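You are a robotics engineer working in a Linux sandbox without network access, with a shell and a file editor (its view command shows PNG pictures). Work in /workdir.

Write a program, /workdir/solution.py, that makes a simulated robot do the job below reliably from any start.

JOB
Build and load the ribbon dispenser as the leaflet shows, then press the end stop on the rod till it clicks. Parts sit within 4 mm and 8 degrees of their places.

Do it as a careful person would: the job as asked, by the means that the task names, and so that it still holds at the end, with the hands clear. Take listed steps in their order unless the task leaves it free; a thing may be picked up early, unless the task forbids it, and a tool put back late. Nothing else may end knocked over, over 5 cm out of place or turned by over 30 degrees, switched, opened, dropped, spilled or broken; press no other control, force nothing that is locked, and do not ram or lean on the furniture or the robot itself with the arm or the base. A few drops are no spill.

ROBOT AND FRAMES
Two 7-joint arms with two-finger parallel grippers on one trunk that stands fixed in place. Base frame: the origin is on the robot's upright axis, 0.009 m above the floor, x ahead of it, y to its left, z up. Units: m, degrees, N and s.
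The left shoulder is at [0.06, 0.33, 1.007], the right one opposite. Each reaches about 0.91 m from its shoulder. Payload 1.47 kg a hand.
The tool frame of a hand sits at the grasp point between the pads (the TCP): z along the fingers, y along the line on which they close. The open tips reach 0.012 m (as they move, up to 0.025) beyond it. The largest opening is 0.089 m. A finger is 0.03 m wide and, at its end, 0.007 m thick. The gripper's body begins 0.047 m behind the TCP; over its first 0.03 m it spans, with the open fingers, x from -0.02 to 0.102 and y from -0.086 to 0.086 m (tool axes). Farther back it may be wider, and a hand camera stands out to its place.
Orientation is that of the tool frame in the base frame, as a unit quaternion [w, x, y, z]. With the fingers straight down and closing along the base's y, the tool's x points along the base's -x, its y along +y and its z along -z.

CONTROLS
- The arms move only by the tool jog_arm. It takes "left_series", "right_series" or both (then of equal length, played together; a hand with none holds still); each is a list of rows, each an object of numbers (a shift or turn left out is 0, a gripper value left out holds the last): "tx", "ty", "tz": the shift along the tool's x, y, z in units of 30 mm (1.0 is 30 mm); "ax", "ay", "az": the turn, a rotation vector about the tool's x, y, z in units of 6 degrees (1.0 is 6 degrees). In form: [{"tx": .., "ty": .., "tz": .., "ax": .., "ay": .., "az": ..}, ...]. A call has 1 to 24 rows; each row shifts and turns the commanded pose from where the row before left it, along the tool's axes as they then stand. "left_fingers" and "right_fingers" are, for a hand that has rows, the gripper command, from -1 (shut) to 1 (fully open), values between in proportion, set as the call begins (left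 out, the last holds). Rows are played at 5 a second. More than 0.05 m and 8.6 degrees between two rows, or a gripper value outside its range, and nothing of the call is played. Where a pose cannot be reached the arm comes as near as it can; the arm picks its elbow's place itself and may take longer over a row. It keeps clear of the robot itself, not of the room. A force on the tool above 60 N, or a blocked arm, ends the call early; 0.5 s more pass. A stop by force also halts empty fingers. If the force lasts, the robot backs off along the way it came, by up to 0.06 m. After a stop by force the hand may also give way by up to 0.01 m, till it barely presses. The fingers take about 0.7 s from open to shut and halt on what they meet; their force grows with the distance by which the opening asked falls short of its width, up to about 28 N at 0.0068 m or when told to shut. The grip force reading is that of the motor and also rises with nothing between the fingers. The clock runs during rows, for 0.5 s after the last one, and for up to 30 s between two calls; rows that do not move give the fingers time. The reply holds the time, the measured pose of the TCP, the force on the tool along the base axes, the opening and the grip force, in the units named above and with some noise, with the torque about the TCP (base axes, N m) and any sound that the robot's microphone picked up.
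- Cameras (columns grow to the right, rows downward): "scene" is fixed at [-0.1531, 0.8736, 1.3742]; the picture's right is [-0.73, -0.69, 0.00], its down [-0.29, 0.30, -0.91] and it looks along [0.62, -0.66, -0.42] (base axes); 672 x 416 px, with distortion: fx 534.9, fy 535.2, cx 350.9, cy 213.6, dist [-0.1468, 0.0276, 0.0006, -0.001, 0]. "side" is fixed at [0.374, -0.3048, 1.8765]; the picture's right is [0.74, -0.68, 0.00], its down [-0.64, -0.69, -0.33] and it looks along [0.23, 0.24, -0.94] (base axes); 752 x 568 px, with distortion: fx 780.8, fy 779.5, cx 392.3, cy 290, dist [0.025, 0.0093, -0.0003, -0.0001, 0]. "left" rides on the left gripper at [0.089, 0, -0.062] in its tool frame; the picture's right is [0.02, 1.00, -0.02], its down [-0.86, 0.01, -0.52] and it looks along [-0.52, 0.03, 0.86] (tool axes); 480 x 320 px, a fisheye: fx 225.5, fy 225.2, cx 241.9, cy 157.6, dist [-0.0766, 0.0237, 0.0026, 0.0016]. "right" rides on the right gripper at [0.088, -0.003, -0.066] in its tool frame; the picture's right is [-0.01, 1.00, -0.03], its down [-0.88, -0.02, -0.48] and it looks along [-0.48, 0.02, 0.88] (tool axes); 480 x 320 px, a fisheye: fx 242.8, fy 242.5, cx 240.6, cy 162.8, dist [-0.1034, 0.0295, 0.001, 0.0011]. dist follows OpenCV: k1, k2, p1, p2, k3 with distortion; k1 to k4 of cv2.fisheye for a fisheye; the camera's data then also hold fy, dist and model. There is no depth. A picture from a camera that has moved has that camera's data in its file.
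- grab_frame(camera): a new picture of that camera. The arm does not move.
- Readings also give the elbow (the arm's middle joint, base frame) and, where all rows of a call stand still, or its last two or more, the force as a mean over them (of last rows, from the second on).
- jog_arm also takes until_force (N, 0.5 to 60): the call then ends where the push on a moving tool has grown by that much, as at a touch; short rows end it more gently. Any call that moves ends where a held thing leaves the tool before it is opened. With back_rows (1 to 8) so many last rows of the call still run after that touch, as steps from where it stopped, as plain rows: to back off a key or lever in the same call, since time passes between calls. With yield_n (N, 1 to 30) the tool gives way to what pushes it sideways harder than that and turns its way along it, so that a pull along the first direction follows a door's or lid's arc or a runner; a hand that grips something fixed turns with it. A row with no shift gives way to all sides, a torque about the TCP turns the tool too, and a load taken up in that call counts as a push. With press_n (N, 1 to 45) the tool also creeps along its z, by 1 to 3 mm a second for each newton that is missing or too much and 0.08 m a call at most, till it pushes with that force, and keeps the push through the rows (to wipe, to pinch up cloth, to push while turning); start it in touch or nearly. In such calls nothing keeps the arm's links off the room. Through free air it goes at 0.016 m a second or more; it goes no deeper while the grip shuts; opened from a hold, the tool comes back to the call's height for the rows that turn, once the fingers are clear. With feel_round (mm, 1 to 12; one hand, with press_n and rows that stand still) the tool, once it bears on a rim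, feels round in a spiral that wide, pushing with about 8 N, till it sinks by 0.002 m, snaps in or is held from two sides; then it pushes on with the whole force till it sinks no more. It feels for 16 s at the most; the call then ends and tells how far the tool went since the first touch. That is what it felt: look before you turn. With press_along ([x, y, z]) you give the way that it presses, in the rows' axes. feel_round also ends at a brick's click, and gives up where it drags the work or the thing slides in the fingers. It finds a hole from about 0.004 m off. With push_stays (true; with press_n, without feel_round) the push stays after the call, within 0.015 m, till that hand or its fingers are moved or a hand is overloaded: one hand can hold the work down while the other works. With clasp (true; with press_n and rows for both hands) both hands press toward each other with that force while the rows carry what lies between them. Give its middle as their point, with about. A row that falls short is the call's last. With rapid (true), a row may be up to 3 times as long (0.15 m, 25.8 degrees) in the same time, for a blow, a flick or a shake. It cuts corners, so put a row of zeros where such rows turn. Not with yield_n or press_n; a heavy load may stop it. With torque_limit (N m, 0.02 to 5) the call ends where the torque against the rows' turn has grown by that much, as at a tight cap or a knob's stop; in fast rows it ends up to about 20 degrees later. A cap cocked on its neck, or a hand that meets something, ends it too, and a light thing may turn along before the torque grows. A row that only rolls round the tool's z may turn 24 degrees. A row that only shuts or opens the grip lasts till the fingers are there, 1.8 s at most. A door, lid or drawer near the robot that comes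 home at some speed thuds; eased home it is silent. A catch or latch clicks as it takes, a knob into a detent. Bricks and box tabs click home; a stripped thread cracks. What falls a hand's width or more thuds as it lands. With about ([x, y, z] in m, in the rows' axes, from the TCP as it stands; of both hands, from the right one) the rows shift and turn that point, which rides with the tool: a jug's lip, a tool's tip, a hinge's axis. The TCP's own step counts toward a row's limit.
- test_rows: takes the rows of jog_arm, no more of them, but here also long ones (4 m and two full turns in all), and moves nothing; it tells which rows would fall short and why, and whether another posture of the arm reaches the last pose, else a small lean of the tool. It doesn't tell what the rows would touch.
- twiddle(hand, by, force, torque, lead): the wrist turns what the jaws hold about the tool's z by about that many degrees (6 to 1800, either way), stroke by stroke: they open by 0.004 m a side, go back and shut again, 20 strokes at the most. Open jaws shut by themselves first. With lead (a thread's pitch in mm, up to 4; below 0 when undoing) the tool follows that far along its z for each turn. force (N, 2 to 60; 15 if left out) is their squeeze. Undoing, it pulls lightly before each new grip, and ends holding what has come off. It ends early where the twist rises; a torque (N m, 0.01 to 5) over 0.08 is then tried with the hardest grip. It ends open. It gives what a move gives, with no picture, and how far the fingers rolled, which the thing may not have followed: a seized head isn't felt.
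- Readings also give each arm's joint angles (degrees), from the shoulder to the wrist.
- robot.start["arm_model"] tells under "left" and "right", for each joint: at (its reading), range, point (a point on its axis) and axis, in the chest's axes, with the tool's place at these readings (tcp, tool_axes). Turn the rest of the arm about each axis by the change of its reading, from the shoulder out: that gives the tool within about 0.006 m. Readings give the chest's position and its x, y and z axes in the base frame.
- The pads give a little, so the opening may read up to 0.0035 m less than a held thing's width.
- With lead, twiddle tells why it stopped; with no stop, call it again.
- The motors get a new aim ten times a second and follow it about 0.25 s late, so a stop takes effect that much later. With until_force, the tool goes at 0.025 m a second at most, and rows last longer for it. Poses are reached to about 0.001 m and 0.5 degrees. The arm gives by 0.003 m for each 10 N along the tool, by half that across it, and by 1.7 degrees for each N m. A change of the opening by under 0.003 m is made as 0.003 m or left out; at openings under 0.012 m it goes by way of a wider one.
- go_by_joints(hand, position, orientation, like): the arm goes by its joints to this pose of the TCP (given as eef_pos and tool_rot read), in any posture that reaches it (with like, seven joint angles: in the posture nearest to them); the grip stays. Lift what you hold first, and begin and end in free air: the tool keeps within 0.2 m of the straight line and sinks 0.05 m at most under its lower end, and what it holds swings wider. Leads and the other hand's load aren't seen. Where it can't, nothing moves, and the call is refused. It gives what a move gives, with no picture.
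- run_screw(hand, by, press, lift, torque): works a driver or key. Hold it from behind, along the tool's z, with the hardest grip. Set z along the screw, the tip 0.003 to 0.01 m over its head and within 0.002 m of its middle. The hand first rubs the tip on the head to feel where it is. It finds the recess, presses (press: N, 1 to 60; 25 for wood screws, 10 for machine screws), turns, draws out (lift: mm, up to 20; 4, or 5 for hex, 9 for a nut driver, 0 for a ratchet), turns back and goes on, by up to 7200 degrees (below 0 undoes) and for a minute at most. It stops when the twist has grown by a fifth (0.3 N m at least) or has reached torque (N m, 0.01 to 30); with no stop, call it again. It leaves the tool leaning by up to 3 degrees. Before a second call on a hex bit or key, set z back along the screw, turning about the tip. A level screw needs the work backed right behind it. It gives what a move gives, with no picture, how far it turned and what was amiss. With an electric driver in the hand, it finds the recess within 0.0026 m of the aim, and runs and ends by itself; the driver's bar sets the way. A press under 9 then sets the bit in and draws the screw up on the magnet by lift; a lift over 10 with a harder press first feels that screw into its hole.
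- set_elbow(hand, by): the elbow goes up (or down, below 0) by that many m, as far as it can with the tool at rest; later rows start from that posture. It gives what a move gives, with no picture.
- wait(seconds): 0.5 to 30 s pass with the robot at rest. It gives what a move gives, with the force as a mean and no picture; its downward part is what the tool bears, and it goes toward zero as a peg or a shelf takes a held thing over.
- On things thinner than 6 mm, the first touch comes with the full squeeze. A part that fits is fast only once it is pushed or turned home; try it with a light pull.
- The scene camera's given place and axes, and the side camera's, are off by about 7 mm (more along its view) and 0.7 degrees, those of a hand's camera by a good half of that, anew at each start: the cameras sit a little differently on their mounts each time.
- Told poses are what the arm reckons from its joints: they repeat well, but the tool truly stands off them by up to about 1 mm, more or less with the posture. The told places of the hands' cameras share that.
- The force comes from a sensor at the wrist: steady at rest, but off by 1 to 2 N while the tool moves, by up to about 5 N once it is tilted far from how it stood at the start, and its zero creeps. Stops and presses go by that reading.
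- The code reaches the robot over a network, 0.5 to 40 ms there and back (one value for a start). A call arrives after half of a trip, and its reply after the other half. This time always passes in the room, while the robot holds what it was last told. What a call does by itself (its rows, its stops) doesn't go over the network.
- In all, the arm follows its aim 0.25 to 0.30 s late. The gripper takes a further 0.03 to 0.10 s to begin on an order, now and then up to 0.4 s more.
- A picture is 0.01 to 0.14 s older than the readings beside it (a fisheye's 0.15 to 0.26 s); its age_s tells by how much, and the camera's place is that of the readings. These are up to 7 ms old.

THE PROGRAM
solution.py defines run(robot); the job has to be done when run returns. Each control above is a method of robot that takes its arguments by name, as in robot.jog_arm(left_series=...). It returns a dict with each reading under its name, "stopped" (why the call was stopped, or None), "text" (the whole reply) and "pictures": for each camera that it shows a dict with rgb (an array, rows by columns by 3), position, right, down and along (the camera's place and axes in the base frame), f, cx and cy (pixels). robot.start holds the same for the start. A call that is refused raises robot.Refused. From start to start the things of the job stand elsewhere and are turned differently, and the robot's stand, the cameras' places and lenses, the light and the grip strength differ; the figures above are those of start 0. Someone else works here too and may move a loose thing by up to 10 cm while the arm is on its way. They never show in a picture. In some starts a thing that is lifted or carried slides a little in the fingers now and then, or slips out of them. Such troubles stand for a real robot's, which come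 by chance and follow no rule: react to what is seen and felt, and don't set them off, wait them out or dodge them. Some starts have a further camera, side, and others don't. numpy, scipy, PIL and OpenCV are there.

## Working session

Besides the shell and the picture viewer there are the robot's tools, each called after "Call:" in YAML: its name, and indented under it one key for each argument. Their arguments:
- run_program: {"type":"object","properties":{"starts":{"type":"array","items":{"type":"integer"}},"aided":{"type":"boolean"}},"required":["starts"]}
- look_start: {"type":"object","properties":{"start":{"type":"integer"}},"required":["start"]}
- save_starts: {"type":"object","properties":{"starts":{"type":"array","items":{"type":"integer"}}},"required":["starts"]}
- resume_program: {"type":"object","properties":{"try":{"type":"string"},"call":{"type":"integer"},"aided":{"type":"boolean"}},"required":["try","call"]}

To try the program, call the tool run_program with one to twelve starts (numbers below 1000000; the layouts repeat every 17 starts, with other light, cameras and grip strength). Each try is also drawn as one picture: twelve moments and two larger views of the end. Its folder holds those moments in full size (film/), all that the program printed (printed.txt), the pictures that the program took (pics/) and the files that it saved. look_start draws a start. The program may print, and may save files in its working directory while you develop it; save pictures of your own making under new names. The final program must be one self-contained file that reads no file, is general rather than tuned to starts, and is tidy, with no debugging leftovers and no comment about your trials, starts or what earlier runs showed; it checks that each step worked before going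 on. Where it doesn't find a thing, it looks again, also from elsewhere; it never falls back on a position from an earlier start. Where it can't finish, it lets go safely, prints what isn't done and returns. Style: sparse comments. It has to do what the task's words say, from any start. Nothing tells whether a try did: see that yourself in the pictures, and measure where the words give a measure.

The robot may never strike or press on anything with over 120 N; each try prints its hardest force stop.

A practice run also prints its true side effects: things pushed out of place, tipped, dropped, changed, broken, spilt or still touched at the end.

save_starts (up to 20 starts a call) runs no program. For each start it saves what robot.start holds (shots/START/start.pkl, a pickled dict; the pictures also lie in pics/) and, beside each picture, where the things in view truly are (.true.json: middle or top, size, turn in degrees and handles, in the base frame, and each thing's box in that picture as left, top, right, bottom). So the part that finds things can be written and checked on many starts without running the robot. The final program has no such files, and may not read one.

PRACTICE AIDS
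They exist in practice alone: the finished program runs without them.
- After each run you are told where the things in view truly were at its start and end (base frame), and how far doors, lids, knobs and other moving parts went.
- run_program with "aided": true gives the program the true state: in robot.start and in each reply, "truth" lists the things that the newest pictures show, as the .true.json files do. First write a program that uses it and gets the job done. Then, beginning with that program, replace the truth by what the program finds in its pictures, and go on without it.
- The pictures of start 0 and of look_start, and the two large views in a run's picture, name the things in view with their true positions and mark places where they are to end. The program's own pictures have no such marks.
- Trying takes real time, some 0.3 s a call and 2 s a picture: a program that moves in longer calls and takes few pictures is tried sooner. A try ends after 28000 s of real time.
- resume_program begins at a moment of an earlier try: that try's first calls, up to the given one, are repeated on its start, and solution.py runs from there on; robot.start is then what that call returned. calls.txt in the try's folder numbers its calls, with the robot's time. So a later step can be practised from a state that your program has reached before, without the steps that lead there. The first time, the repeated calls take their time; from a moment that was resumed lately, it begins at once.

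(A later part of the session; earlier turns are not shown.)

```bash
cd /workdir && sed -n 1690,2110p solution.py
```

```text
# ---------------------------------------------------------------- the job

ATTEMPTS = 9
ROD_START = BASE_END - ROD_TIP + 8
FINGER_BACK = 16.5
FEELERS = [np.r_[[(0, 0)], arc(radius, 0, 0, phase, phase + 240)[::8]]
           for radius, phase in ((2, 270), (2, 90), (3.4, 0), (3.4, 60))]


class Job(Hands):
    def __init__(self, robot):
        super().__init__(Link(robot))
        self.order, self.site, self.inspected, self.clicked = [], np.eye(4), False, False

    @property
    def reels(self):
        return [(self.scene.named(colour)[0], along) for colour, along in zip(self.order, BAYS)]

    def survey(self):
        """Find the table, the leaflet and the parts, first from afar and then from close by."""
        shots, close = self.look_over(), []
        self.map_scene(shots)
        first = self.nearest_arm(self.scene.trays[0].centre)
        for tray, arm in zip(self.scene.trays, (first, first.other)):
            close.append(self.look_round(tray.centre + UP * 20, 240, arm))
            shots += close[-1] + self.look_at_leaflet(arm, (30, 15), (130, -15))
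        self.map_scene(shots)
        self.scene.learn_colours(shots)
        order = self.read_leaflet(shots)
        self.count_parts([Layers(views, tray.centre) for views, tray in zip(close, self.scene.trays)], Layers(shots))
        self.order = order

    def map_scene(self, shots):
        scene = Scene(calibrate(shots, [arm.camera for arm in self.link.arms]), shots)
        self.scene, self.planner, self.link.page = scene, Planner(self.link, scene), scene.page

    def look_at_leaflet(self, arm, *views):
        return sum((self.look(arm, apply(self.link.page, (along, 120, 0)), bearing, 50, 270) for along, bearing in views), [])

    def read_leaflet(self, shots):
        order, sure = read_order(self.link.page, shots)
        for arm in self.link.arms:
            if not sure:
                order, sure = read_order(self.link.page, self.look_at_leaflet(arm, (0, 0), (80, 0), (160, 0)))
        if not sure:
            raise Trouble('the leaflet could not be read')
        return order

    def count_parts(self, trays, everywhere):
        scene = self.scene
        for name in (*HUES, *['divider'] * len(SLOTS), 'rod', 'stop'):
            part = scene.search(name, trays[name not in HUES])
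            if part.rating < GOOD:
                part = best_of([part, scene.search(name, everywhere)])
            part.lost = part.rating < GOOD
            scene.parts.append(part)

    def find_way_round(self, body, faces, distance, measure, threshold):
        """Turn a thing's frame so that its mark is on the first of two opposite faces."""
        def outward(face):
            return unit((body.outer(face) - body.centre) * (1, 1, 0))

        views = sorted(itertools.product(faces, self.link.arms),
                       key=lambda view: norm(body.centre + 150 * outward(view[0]) - view[1].shoulder))
        for slant, (face, arm) in itertools.product((50, 65), views):
            shots = self.look(arm, body.outer(face), heading(-outward(face)), slant, distance)
            if shots and not self.track(body, shots):
                self.find_again(body)
                continue
            darker = measure(body, face, shots, [other for other in self.scene.bodies if other is not body])
            if darker is not None and abs(darker / threshold - 1) > 0.35:
                body.pose = body.pose @ turn('z', 180 * ((darker > threshold) != (face == faces[0])))
                body.way_known = True
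                return
        raise Trouble(f'it was not seen which way round the {body.name} lies')

    def place_base(self):
        """Stand the base, label to the front, where both arms reach it well."""
        base, planner = self.scene.base, self.planner

        def good_places():
            if not base.way_known:
                self.find_way_round(base, [(0, -35.5, 19), (0, 35.5, 19)], 220, label_contrast, 0.11)
            places = planner.base_places()[:12]
            if not places:
                raise Trouble('no place was found for the base')
            return places

        def make_plan():
            places = good_places()
            swing = wrap(heading(places[0][1][:3, 0]) - heading(base.axis))
            plans = (planner.plan(base, [(cost, pose @ turn('z', short)) for cost, pose in places], fitting_grips(base))
                     for short in (0, -swing / 2, 180 - swing / 2))
            return next((plan for plan in plans if plan is not NO_PLAN), NO_PLAN)

        enough = planner.work_strain(good_places()[0][1]) + (4 if self.scene.fitted else 1)
        if base.axis[1] < 0 and planner.work_strain(base.pose) < enough:
            self.site = base.pose
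        else:
            plan = self.take(base, make_plan)
            self.set_down(plan.arm, plan.goal)
            base.way_known = False

    def pick_up(self, part, seat, arms, choose):
        def make_plan():
            if part.shape is STOP and not (part.way_known or part.has_fallen):
                self.find_way_round(part, [(STOP_END, 0, 0), (-STOP_END, 0, 0)], 190, hole_contrast, 0.33)
            return choose(part, seat, arms)

        return self.take(part, make_plan)

    def fetch(self, part, along, arms=None):
        """Get a part into a hand that can fit it, by way of the table where need be."""
        for _ in range(4):
            seat = self.scene.seat(along)
            plan = self.pick_up(part, seat, arms, self.planner.next_move)
            if norm((plan.goal - seat)[:3, 3]) < 1:
                return plan.arm, inv(seat) @ plan.goal
            self.set_down(plan.arm, plan.goal)
        raise Trouble(f'the {part.name} could not be brought within reach')

    def leave(self, arm, along, margin=8.0):
        """Let go of a part at its seat and see that it stays there."""
        scene, part = self.scene, arm.held
        self.release(arm, margin)
        if part.shape is not STOP:
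            part.pose = scene.seat(along)
        self.check(arm, part)
        if not scene.is_seated(part, along):
            raise Trouble(f'the {part.name} did not stay in its place')

    def fit_divider(self, along):
        scene = self.scene

        def effort(part):
            if scene.base.distance(part.outer(DIVIDER.skin)).min() < 30 and part.centre[2] > scene.table + 35:
                return 0.0
            return min(self.planner.fitting(part, scene.seat(along), None).cost, 20) + norm(scene.offset(part, 0)) / 100

        loose = [part for part in scene.named('divider') if not any(scene.is_seated(part, slot) for slot in SLOTS)]
        arm, likeness = self.fetch(min(loose, key=effort), along)
        for lean in (15, -15, 15, -15):
            seat = scene.seat(along) @ likeness
            self.carry(arm, seat, 35)
            seen = self.watch(arm, seat[:3, 3] + UP * 20, [(65, 55, 240)], [seat])
            if seen and self.slot_in(arm, scene.seat(along), likeness, lean):
                return self.leave(arm, along)
        raise Trouble('the divider did not go into its slot')

    def slot_in(self, arm, seat, likeness, lean):
        """Feel for the room between the side walls, draw the leaning divider into the slot, right it and push."""
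        foot, way = DIVIDER_FOOT * self.scene.scale, np.sign(lean)

        def pose(x, y, height, lean=0):
            return seat @ shift(x * way, y, foot + height) @ turn('y', lean) @ shift(z=-foot) @ likeness

        def height():
            return apply(inv(seat), arm.held.outer((0, 0, DIVIDER_FOOT)))[2] - foot

        def touch(y):
            self.guide(arm, pose(-3.5, y, 23, lean))
            self.guide(arm, pose(-3.5, y, 11, lean), 1, until_force=2.5)
            return height()

        self.guide(arm, pose(-2, 4, height()))
        self.guide(arm, pose(-2, 4, 28), until_force=4)
        wall = touch(4)
        for y in (0, 1.5, -1.5, -3, 3, -0.7, 0.7):
            self.guide(arm, shift(z=4) @ arm.held.pose)
            if (level := touch(y)) < wall - 1.9:
                for x, sink, leaning in ((0, 2, lean), (4.5, 2.2, lean), (4.5, 4, 0)):
                    self.guide(arm, pose(x, y, level - sink, leaning), 1.5)
                self.guide(arm, pose(4.5, y, level - 20), 3, until_force=8)
                break
        if height() < wall - 16.5:
            return True
        self.guide(arm, shift(z=35 - height()) @ arm.held.pose, 5)
        return False

    def load_reel(self, reel, along):
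        scene = self.scene
        arm, likeness = self.fetch(reel, along)
        for _ in range(3):
            seat = scene.seat(along) @ likeness
            self.carry(arm, seat, 48)
            if not self.watch(arm, seat[:3, 3] + UP * 25, [(65, 55, 240)], [seat]):
                continue
            seat = scene.seat(along) @ likeness
            arm.settle(shift(z=48) @ seat @ inv(arm.hold))
            if not self.guide(arm, shift(z=10) @ seat, until_force=4):
                self.guide(arm, seat, 2, until_force=3)
            if scene.offset(reel, along)[2] < 10:
                arm.move(shift(z=1) @ arm.aim)
                arm.fingers(arm.opening + 5)
                arm.fingers(0)  # centres the reel once it has sunk into its cradle
                return self.leave(arm, along, 5)
            self.guide(arm, shift(z=50) @ seat)
        raise Trouble(f'the {reel.name} reel did not go into its bay')

    def centre_reel(self, reel, along):
        """Pinch a reel by its top and slide it to the middle of its bay."""
        scene, arm, aside = self.scene, self.nearest_arm(reel.centre), self.scene.offset(reel, along)[0]
        pose = min((scene.seat(along) @ shift(aside, 0, 7) @ grip.pose for grip in fitting_grips(reel)),
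                   key=lambda pose: arm.strain(pose, shift(z=LIFT) @ pose) + 3 * pose[2, 2])
        self.make_room(arm, [pose], 40)
        self.travel(arm, shift(z=LIFT) @ pose, 23)
        arm.settle(shift(z=20) @ pose)
        arm.move(shift(z=-20) @ arm.aim, 3, until_force=3)
        if arm.is_at(pose):
            arm.fingers(0)
            arm.move(frame(scene.base.axis * -aside) @ arm.aim, 2)
        self.release(arm, 5)
        reel.pose = scene.seat(along)
        self.check(arm, reel)

    def inspect(self):
        """Look the whole dispenser over with both cameras, and centre reels that have wandered."""
        scene, base, shots = self.scene, self.scene.base, []
        for arm in self.link.arms:
            shots += self.look(arm, scene.seat(-30 * arm.side)[:3, 3], heading(base.axis) + 90 - 35 * arm.side, 35, 220)
        if not self.track(base, shots):
            self.find_again(base)
        adjust({base: (0,) * 6, **{shot.play: np.repeat((2, 0.4), 3) for shot in shots}}, shots, scene.bodies)
        for part in scene.fitted:
            for along in {DIVIDER: SLOTS, REEL: BAYS}.get(part.shape, ()):
                if scene.is_seated(part, along):
                    part.pose = scene.seat(along)
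        for part in scene.fitted:
            if not self.track(part, shots, 0.8 * GOOD):
                self.find_again(part)
        for reel, along in self.reels:
            if scene.is_seated(reel, along) and abs(scene.offset(reel, along)[0]) > 2.7:
                self.centre_reel(reel, along)

    def stand_by(self, choices, opening, gap):
        """Stand each hand `gap` outward of the easiest of its poses at an end of the base; returns those poses."""
        poses, standing = {}, {}
        for arm, options in choices.items():
            outward = frame(self.scene.base.axis * -arm.side * gap)
            poses[arm] = min(options, key=lambda pose: self.planner.price(arm, outward @ pose, None, opening))
            standing[arm] = outward @ poses[arm]
            self.travel(arm, shift(z=LIFT) @ standing[arm], opening)
            arm.fingers(opening)
        for arm, pose in standing.items():
            self.confirm(arm, shift(z=LIFT) @ pose)
            if arm.move(pose, 10, until_force=5):
                raise Trouble(f'the {arm.name} hand met something beside the base')
        return poses

    def back_up(self, arm, poses, opening, gap):
        """Set a hand against an end of the dispenser; returns a function that notes how far both gave way to a push."""
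        base, backing = self.scene.base, self.stand_by({arm: poses}, opening, gap)[arm]
        arm.move(backing, 3, until_force=3)
        lead = base.centre - arm.pose[:3, 3] + base.axis * (base.axis @ (arm.pose - backing)[:3, 3])

        def note_give():
            arm.aim = arm.pose if self.link.reply['stopped'] else arm.aim
            self.scene.update(base, frame((arm.pose[:3, 3] + lead - base.centre) * (1, 1, 0)) @ base.pose)
            self.check_grip(arm.other)

        return note_give

    def line_up(self, arm, start):
        """Bring the held part onto the rod's line."""
        if norm(self.scene.offset(arm.held, 0)[1:]) > 8 and not self.scene.is_threaded(arm.held):
            self.carry(arm, start, 30)
        self.guide(arm, start, until_force=4)

    def thread_rod(self, rod, stop):
        scene, (left, right) = self.scene, self.link.arms
        if abs(scene.offset(stop, 0)[1]) < 35:
            plan = self.pick_up(stop, scene.seat(STOP_SEAT), [left], self.planner.relay)
            self.set_down(plan.arm, plan.goal)
        _, likeness = self.fetch(rod, ROD_SEAT, [right])
        for feelers in FEELERS:
            if not scene.is_threaded(rod):
                self.line_up(right, scene.seat(ROD_START) @ likeness)
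                if not self.watch(right, scene.seat(BASE_END + 10)[:3, 3], [(30, 10, 200), (-5, 65, 200)]):
                    continue
            if self.push_through(rod, likeness, feelers):
                return self.leave(right, ROD_SEAT)
        raise Trouble('the rod did not go through the holes')

    def push_through(self, rod, likeness, feelers):
        """Slide the rod home while the left hand backs the base; draw it out again if it jams."""
        scene, (left, right) = self.scene, self.link.arms
        asides, slants, short = list(feelers), list(feelers * 0.4), np.inf

        def pose(along):
            line = scene.seat(BASE_END) @ motion(np.r_[0, asides[0], 0, slants[0]])
            return line @ shift((along - BASE_END) * scene.scale) @ likeness

        wall = scene.seat(-BASE_END) @ shift(-14.5)
        note_give = self.back_up(left, [wall @ turn('x', roll) @ hand(180) @ shift(z=-15) for roll in (0, 10, 20)], 28, 8)
        while asides and slants and short > 6:
            start = min(scene.offset(rod, 0)[0] / scene.scale + 8, ROD_START)
            right.settle(pose(start) @ inv(right.hold))
            if not self.guide(right, pose(start - 18), 2, until_force=3.5):
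                self.guide(right, pose(ROD_SEAT - 4), until_force=6)
            note_give()
            short = scene.offset(rod, ROD_SEAT)[0]
            (asides if short > 195 * scene.scale else slants).pop(0)
        if short > 6:
            self.guide(right, scene.seat(ROD_START) @ likeness)
        left.move(frame(scene.base.axis * -25) @ left.aim, 10)
        left.move(shift(z=LIFT) @ left.aim)
        return short <= 6

    def press_poses(self, arm, along):
        """Poses in which the back of the shut fingers lies across the rod's line."""
        place = self.scene.seat(along) @ shift(-FINGER_BACK * arm.side)
        return [place @ hand(90, tilt) @ shift(z=-8) for tilt in (10, 20, 30)]

    def fit_stop(self, stop):
        scene, left = self.scene, self.link.left
        _, likeness = self.fetch(stop, STOP_SEAT, [left])
        self.link.sounds.clear()
        for feelers in FEELERS:
            start = scene.seat(STOP_SEAT - 25)
            self.line_up(left, start @ likeness)
            if self.watch(left, start[:3, 3], [(35, 60, 200)]) and self.slide_on(stop, likeness, feelers):
                return self.leave(left, STOP_SEAT)
        stop.way_known = False
        raise Trouble('the end stop did not go onto the rod')

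    def slide_on(self, stop, likeness, feelers):
        """Push the end stop over the rod's tip while the right hand backs the knob."""
        scene, (left, right) = self.scene, self.link.arms
        note_give = self.back_up(right, self.press_poses(right, ROD_SEAT + KNOB_END), 0, 18)
        for y, z in feelers:
            left.settle(scene.seat(STOP_SEAT - 18) @ shift(0, y, z - 0.7) @ likeness @ inv(left.hold))
            left.move(frame(scene.base.axis * 30) @ left.aim, 3, until_force=7)
            note_give()
            short = -scene.offset(stop, STOP_SEAT)[0]
            if short <= 6.5:
                break
            self.guide(left, scene.seat(STOP_SEAT - 25) @ likeness, 3)
        right.move(frame(scene.base.axis * 15) @ right.aim, 3)
        return short <= 6.5

    def press(self):
        """Squeeze the end stop and the knob between the backs of both hands till the stop clicks."""
        scene, link, axis = self.scene, self.link, self.scene.base.axis
        ends = {link.left: STOP_SEAT - STOP_END, link.right: ROD_SEAT + KNOB_END}
        poses = self.stand_by({arm: self.press_poses(arm, along) for arm, along in ends.items()}, 0, 18)
        standing = {arm: arm.aim for arm in link.arms}
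        for _ in range(24):
            stopped = link.follow({arm: [frame(axis * arm.side * step) @ arm.aim for step in (1.5, 3)] for arm in link.arms})
            force = min(-arm.side * arm.read('contact_force') @ axis for arm in link.arms)
            overrun = sum(arm.side * (arm.pose - poses[arm])[:3, 3] @ axis for arm in link.arms)
            self.clicked = any(word in sound for sound in link.sounds for word in ('snap', 'click'))
            if self.clicked or stopped or force > 45 or overrun > 12:
                break
        link.follow({arm: [frame((standing[arm] - arm.aim)[:3, 3] * share) @ arm.aim for share in np.arange(1, 21) / 20]
                     for arm in link.arms})
        link.follow({arm: [shift(z=LIFT * share) @ arm.aim for share in np.arange(1, 6) / 5] for arm in link.arms})
        if not self.clicked:
            raise Trouble('the end stop did not click')

    def loading_steps(self):
        scene = self.scene
        for number, along in enumerate(SLOTS, 1):
            if not any(scene.is_seated(part, along) for part in scene.named('divider')):
                yield f'fitting divider {number}', self.fit_divider, along
        for reel, along in self.reels:
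            if not scene.is_seated(reel, along):
                yield f'loading the {reel.name} reel', self.load_reel, reel, along

    def closing_steps(self):
        scene = self.scene
        rod, stop = scene.named('rod')[0], scene.named('stop')[0]
        if not scene.is_seated(stop, STOP_SEAT):
            if not scene.is_seated(rod, ROD_SEAT):
                yield 'threading the rod', self.thread_rod, rod, stop
            yield 'putting on the end stop', self.fit_stop, stop

    def remaining(self):
        """The steps that are still to be done, in their order: title, method and arguments."""
        if not self.order:
            yield 'the whole job', self.survey
            return
        scene = self.scene
        for body in scene.bodies:
            if body.lost:
                yield f'finding the {body.name}', self.find_again, body
        if not self.clicked and norm(six_of(inv(self.site) @ scene.base.pose)) > 20:
            yield 'setting the base', self.place_base
        if not self.clicked and not any(map(scene.is_threaded, scene.parts)):
            yield from self.loading_steps()
        if not self.inspected:
            yield 'checking the dispenser', self.inspect
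        if not self.clicked:
            yield from self.closing_steps()
            yield 'pressing the end stop home', self.press

    def run(self):
        attempts, trouble = collections.Counter(), None
        while (step := next(self.remaining(), None)) and attempts[step[0]] < ATTEMPTS:
            title, method, *arguments = step
            attempts[title] += 1
            self.inspected = False
            try:
                method(*arguments)
                if method == self.inspect:
                    self.inspected, attempts[title] = True, 0
            except (Trouble, ArithmeticError, LookupError, TypeError, ValueError, cv2.error) as error:
                trouble = error
                with contextlib.suppress(Trouble):
                    self.let_go()
        for arm in self.link.arms:
            with contextlib.suppress(Trouble):
                self.go_home(arm)
        if step:
            print(f'Not done: {", ".join(title for title, *_ in self.remaining())}. Last trouble: {trouble}.')
        elif amiss := [title for title, *_ in (*self.loading_steps(), *self.closing_steps())]:
            print(f'Not done well enough: {", ".join(amiss)}.')


def run(robot):
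    Job(robot).run()
```

```bash
cd /workdir && cat dev/sum.sh; for r in runs/02[2-7]_start*; do n=$(grep -c -i "not in the fingers\|left the tool\|leaves the tool" $r/log.txt 2>/dev/null); [ "$n" != 0 ] && echo "$r $n: $(grep -i 'not in the fingers' $r/log.txt | cut -c1-90 | tr '\n' ';')"; done; cat dev/ed.py; awk 'length>120{print FILENAME": "FNR": "length}' solution.py | wc -l; awk 'length>130{print FILENAME": "FNR": "length}' solution.py; grep -n '#D$' src/*.py | cut -c1-170
```

```text
# sum.sh RUNPREFIX: one-line-per-event summary
for d in /workdir/runs/$1_*; do echo "## $(basename $d) $(tail -1 $d/log.txt)"; grep -E "TROUBLE|LOST" $d/log.txt | sed 's/array//g; s/  */ /g; s/TROUBLE the//; s/ is not in the fingers/ gone/' | grep -v LOST | cut -c1-60 | tr '\n' ';' | cut -c1-${W:-420}; echo; done
runs/022_start11 1: 94 TROUBLE the base is not in the fingers ;
runs/022_start5 1: 725 TROUBLE the stop is not in the fingers ;
runs/022_start7 2: 95 TROUBLE the base is not in the fingers ;
runs/023_start12 2: 434 TROUBLE the yellow is not in the fingers ;
runs/023_start47 2: 553 TROUBLE the stop is not in the fingers ;
runs/023_start48 3: 345 TROUBLE the orange is not in the fingers ;624 TROUBLE the stop is not in the fingers ;
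runs/023_start50 1: 571 TROUBLE the stop is not in the fingers ;
runs/024_start52 4: 366 TROUBLE the green is not in the fingers ;661 TROUBLE the stop is not in the fingers ;
runs/024_start55 2: 229 TROUBLE the divider is not in the fingers ;
runs/024_start59 2: 248 TROUBLE the divider is not in the fingers ;
runs/024_start60 6: 98 TROUBLE the base is not in the fingers ;316 TROUBLE the divider is not in the fingers ;581 TROUBLE the blue is not in the fingers ;
runs/026_start55 2: 96 TROUBLE the base is not in the fingers ;
runs/026_start57 4: 195 TROUBLE the divider is not in the fingers ;351 TROUBLE the red is not in the fingers ;
runs/026_start64 3: 435 TROUBLE the red is not in the fingers ;692 TROUBLE the stop is not in the fingers ;
runs/026_start65 1: 707 TROUBLE the stop is not in the fingers ;
runs/027_start67 2: 595 TROUBLE the stop is not in the fingers ;640 TROUBLE the stop is not in the fingers ;
runs/027_start69 1: 517 TROUBLE the stop is not in the fingers ;
runs/027_start71 2: 330 TROUBLE the red is not in the fingers ;
runs/027_start72 1: 94 TROUBLE the base is not in the fingers ;
runs/027_start74 1: 95 TROUBLE the base is not in the fingers ;
def sub(p,old,new,count=1):
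    p='/workdir/src/'+p+'.py' if '/' not in p else p
    s=open(p).read(); assert s.count(old)>=1,('missing',old[:60]); assert count!=1 or s.count(old)==1,('many',old[:60])
    open(p,'w').write(s.replace(old,new))
def between(p,a,b,new):
    p='/workdir/src/'+p+'.py' if '/' not in p else p
    s=open(p).read(); i=s.index(a); j=s.index(b,i+1) if b else len(s)
    open(p,'w').write(s[:i]+new+s[j:])
25
solution.py: 671: 140
solution.py: 1481: 132
src/35_calib.py:38:    log('  fingers', round(match.rating, 2), six_of(inv(tool.pose) @ match.pose)[:3])  #D
src/50_scene.py:131:        self.dbg = room  #D
src/50_scene.py:183:        self.last = kept  #D
src/60_arm.py:168:            log('swing refused', self.name, goal[:3, 3])  #D
src/80_hands.py:35:                log('  off goal', arm.name, six_of(inv(goal) @ arm.pose), self.link.reply['stopped'])  #D
src/80_hands.py:57:            log('  no view', arm.name, target)  #D
src/80_hands.py:98:        log('  track', body.name, round(match.rating, 2), match.centre - body.centre, 'true err', true_err(match))  #D
src/80_hands.py:118:                log('  found', round(match.rating, 2), body.centre, body.axis, true_err(body))  #D
src/80_hands.py:134:            log('  shifted', other.name, round(match.rating, 2), match.centre - other.centre, match.axis)  #D
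src/80_hands.py:139:        log('  review', body.name, [(round(m.rating, 2), m.centre, m.axis[2].round(1)) for m in scene.last[:3]])  #D
src/80_hands.py:150:            log(' take', part.name, arm.name, round(plan.cost, 2), 'w', round(grip.width), 'yaw', round(arm.split(plan.pick)[0]), round(arm.split(plan
src/80_hands.py:163:        unloaded = arm.read('contact_force')[2]  #D
src/80_hands.py:167:        log('  down', six_of(inv(pick) @ arm.pose), bool(self.link.reply['stopped']))  #D
src/80_hands.py:179:        log('  gripped', round(arm.opening, 1), round(grip.width, 1))  #D
src/80_hands.py:183:            log('  weight', round(unloaded - arm.read('contact_force')[2], 2))  #D
src/80_hands.py:197:            log('  LOST', arm.held.name, arm.opening, arm.held.centre, self.link.sounds)  #D
src/80_hands.py:220:        if fault: log('  route', fault)  #D
src/80_hands.py:244:        log('  set down', part.centre - goal[:3, 3])  #D
src/80_hands.py:281:        log('  watch', round(match.rating, 2), 'in hand', six_of(inv(expected) @ part.pose), 'base', true_err(base), 'part', true_err(part))  #D
src/90_job.py:35:        log('scene', round(scene.table, 1), round(scene.scale, 3), true_err(scene.base), [round(b.rating, 2) for b in scene.bodies], len(scene.leaflet)) 
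src/90_job.py:45:                log('unsure', order)  #D
src/90_job.py:47:        log('order', order, sure)  #D
src/90_job.py:58:            log(' ', name, [round(m.rating, 2) for m in scene.last[:2]], true_err(part), part.axis[2].round(2))  #D
src/90_job.py:75:            log('  mark', body.name, face, arm.name, darker)  #D
src/90_job.py:90:            log('  place', [(round(c, 2), p[:2, 3], round(heading(p[:3, 0]))) for c, p in places[:2]], 'now', base.centre, round(heading(base.axis)), rou
src/90_job.py:135:        log('  seated?', part.name, scene.offset(part, along), round(np.degrees(np.arccos(min(1, abs(part.axis @ scene.base.axis)))), 1))  #D
src/90_job.py:182:        log('  slot', round(wall, 1), round(level, 1), round(height(), 1), y)  #D
src/90_job.py:200:            log('  lowered', scene.offset(reel, along), arm.read('contact_force'))  #D
src/90_job.py:218:        log('  CENTRE', reel.name, aside, six_of(inv(pose) @ arm.pose))  #D
src/90_job.py:241:        log('  inspected', [(p.name, scene.offset(p, 0)) for p in scene.fitted])  #D
src/90_job.py:313:            log('  pushed', scene.offset(rod, ROD_SEAT), scene.base.centre[:2], right.read('contact_force'), left.read('contact_force'))  #D
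src/90_job.py:347:            log('  slid', scene.offset(stop, STOP_SEAT), scene.base.centre[:2], right.read('contact_force'), left.read('contact_force'))  #D
src/90_job.py:365:            if force > 2 or self.clicked: log('  press', round(force, 1), round(overrun, 1))  #D
src/90_job.py:417:                log('==', title)  #D
src/90_job.py:422:                log('TROUBLE', error, '' if isinstance(error, Trouble) else traceback.format_exc())  #D
```

```bash
cd /workdir && cp -r src /tmp/src_027 && awk 'length>120{print FNR": "$0}' solution.py
```

```text
245:         rim = np.array([(15, 51.4, -5), (15, 51.4, 10), (15, 44.4, 10), (-15, 44.4, 10), (-15, 44.4, -24)]) * (1, side, 1)
608:     tries = [body.at(frame(body.centre) @ turn('z', yaw) @ turn('y', lean) @ turn('x', spin) @ frame(-body.shape.flesh.mean(0)))
649:         a, b = (eye[:2] + rays[..., :2] * (height - eye[2]) / np.minimum(rays[..., 2:], -0.01) - self.corner) / self.CELL
671:                       & np.where(edges[:, 12] > 0, first * second < 0, (np.maximum(first, second) > 0.6) | (edges[:, 6] * edges[:, 9] < 0))]
767:         return (abs(self.offset(part, along)) < within).all() and abs(part.axis @ self.base.axis) > np.cos(np.radians(askew))
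777:             return body.shape is ROD and body.axis @ self.base.axis > 0.97 and (abs(self.offset(body, 0)) < (60, 14, 14)).all()
934:     hues, strengths, _ = cv2.split(cv2.cvtColor(sample(mosaic, spots[np.argmax(score)].reshape(3, 6, 2)), cv2.COLOR_RGB2HSV))
1166:             if cost < least and self.solve(pose)[2][2] > floor and all(self.gap(pose, other) > 25 for other in other_poses):
1197:             grips += [grip_at((x / 35) ** 2 + (tilt / 50) ** 2, (x, 0, 10 + tilt / 8), hand(90 - 90 * way, tilt), 71 * size, 30)
1224:     for (axes, width, bearing, need), angle, flip in itertools.product(PINCHES[part.shape], range(0, 360, 10), (0, 180)):
1264:         points = apply(pose, np.vstack([HOUSING, *(gripper_shape(round(opening)).edges[:, :3] for opening in openings)]))
1267:         return (np.maximum(3 - gaps, 0) ** 2 / 8 - 4 * np.minimum(gaps, 0)).sum() + arm.strain(pose, shift(z=LIFT) @ pose) / 2
1272:         askew = grid(span(8, 8), span(12, 4)) if part.shape is REEL and grip.width < 19 and grip.cost < 0.7 else [(0, 0)]
1309:         likenesses = [turn('x', spin) for spin in span(20, 10)] if part.shape in (ROD, STOP) else [np.eye(4), turn('z', 180)]
1318:         total = sum(strain(arm, -140 * arm.side, across) + min(strain(arm, 70 * arm.side, across), 2) for arm in (left, right))
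1360:             pose = frame(spot - UP * apply(attitude, part.shape.corners * part.scale)[:, 2].min(), turn('z', yaw) @ attitude)
1465:             for x, y, bearing, slant, distance in ((680, 0, -50, 25, 370), (660, 150, 40, 15, 350), (730, 230, 0, 40, 430),
1481:             guesses = [body.at(body.pose @ shift(x, y) @ turn('z', yaw)) for x, y, yaw in grid(span(27, 9), span(9, 9), span(5, 5))]
1513:         near = [other for other in (scene.base, *scene.parts) if around is not None and norm(other.centre - around) < 120
1644:                       for x, z, angle in grid(span(7, 7), (0, 7, 14), span(12, 3) if part.shape is ROD else span(30, 15))]
1650:             play = {shot.play: np.repeat((0.5, 0.05) if shot.camera is arm.camera else (1.5, 0.15), 3) for shot in shots}
1677:                 goals = [(3 - 3 * pose[2, 2], pose) for spot in planner.free_spots(part) for pose in planner.stages(part, spot)]
1727:         return sum((self.look(arm, apply(self.link.page, (along, 120, 0)), bearing, 50, 270) for along, bearing in views), [])
1983:         note_give = self.back_up(left, [wall @ turn('x', roll) @ hand(180) @ shift(z=-15) for roll in (0, 10, 20)], 28, 8)
2037:             stopped = link.follow({arm: [frame(axis * arm.side * step) @ arm.aim for step in (1.5, 3)] for arm in link.arms})
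```

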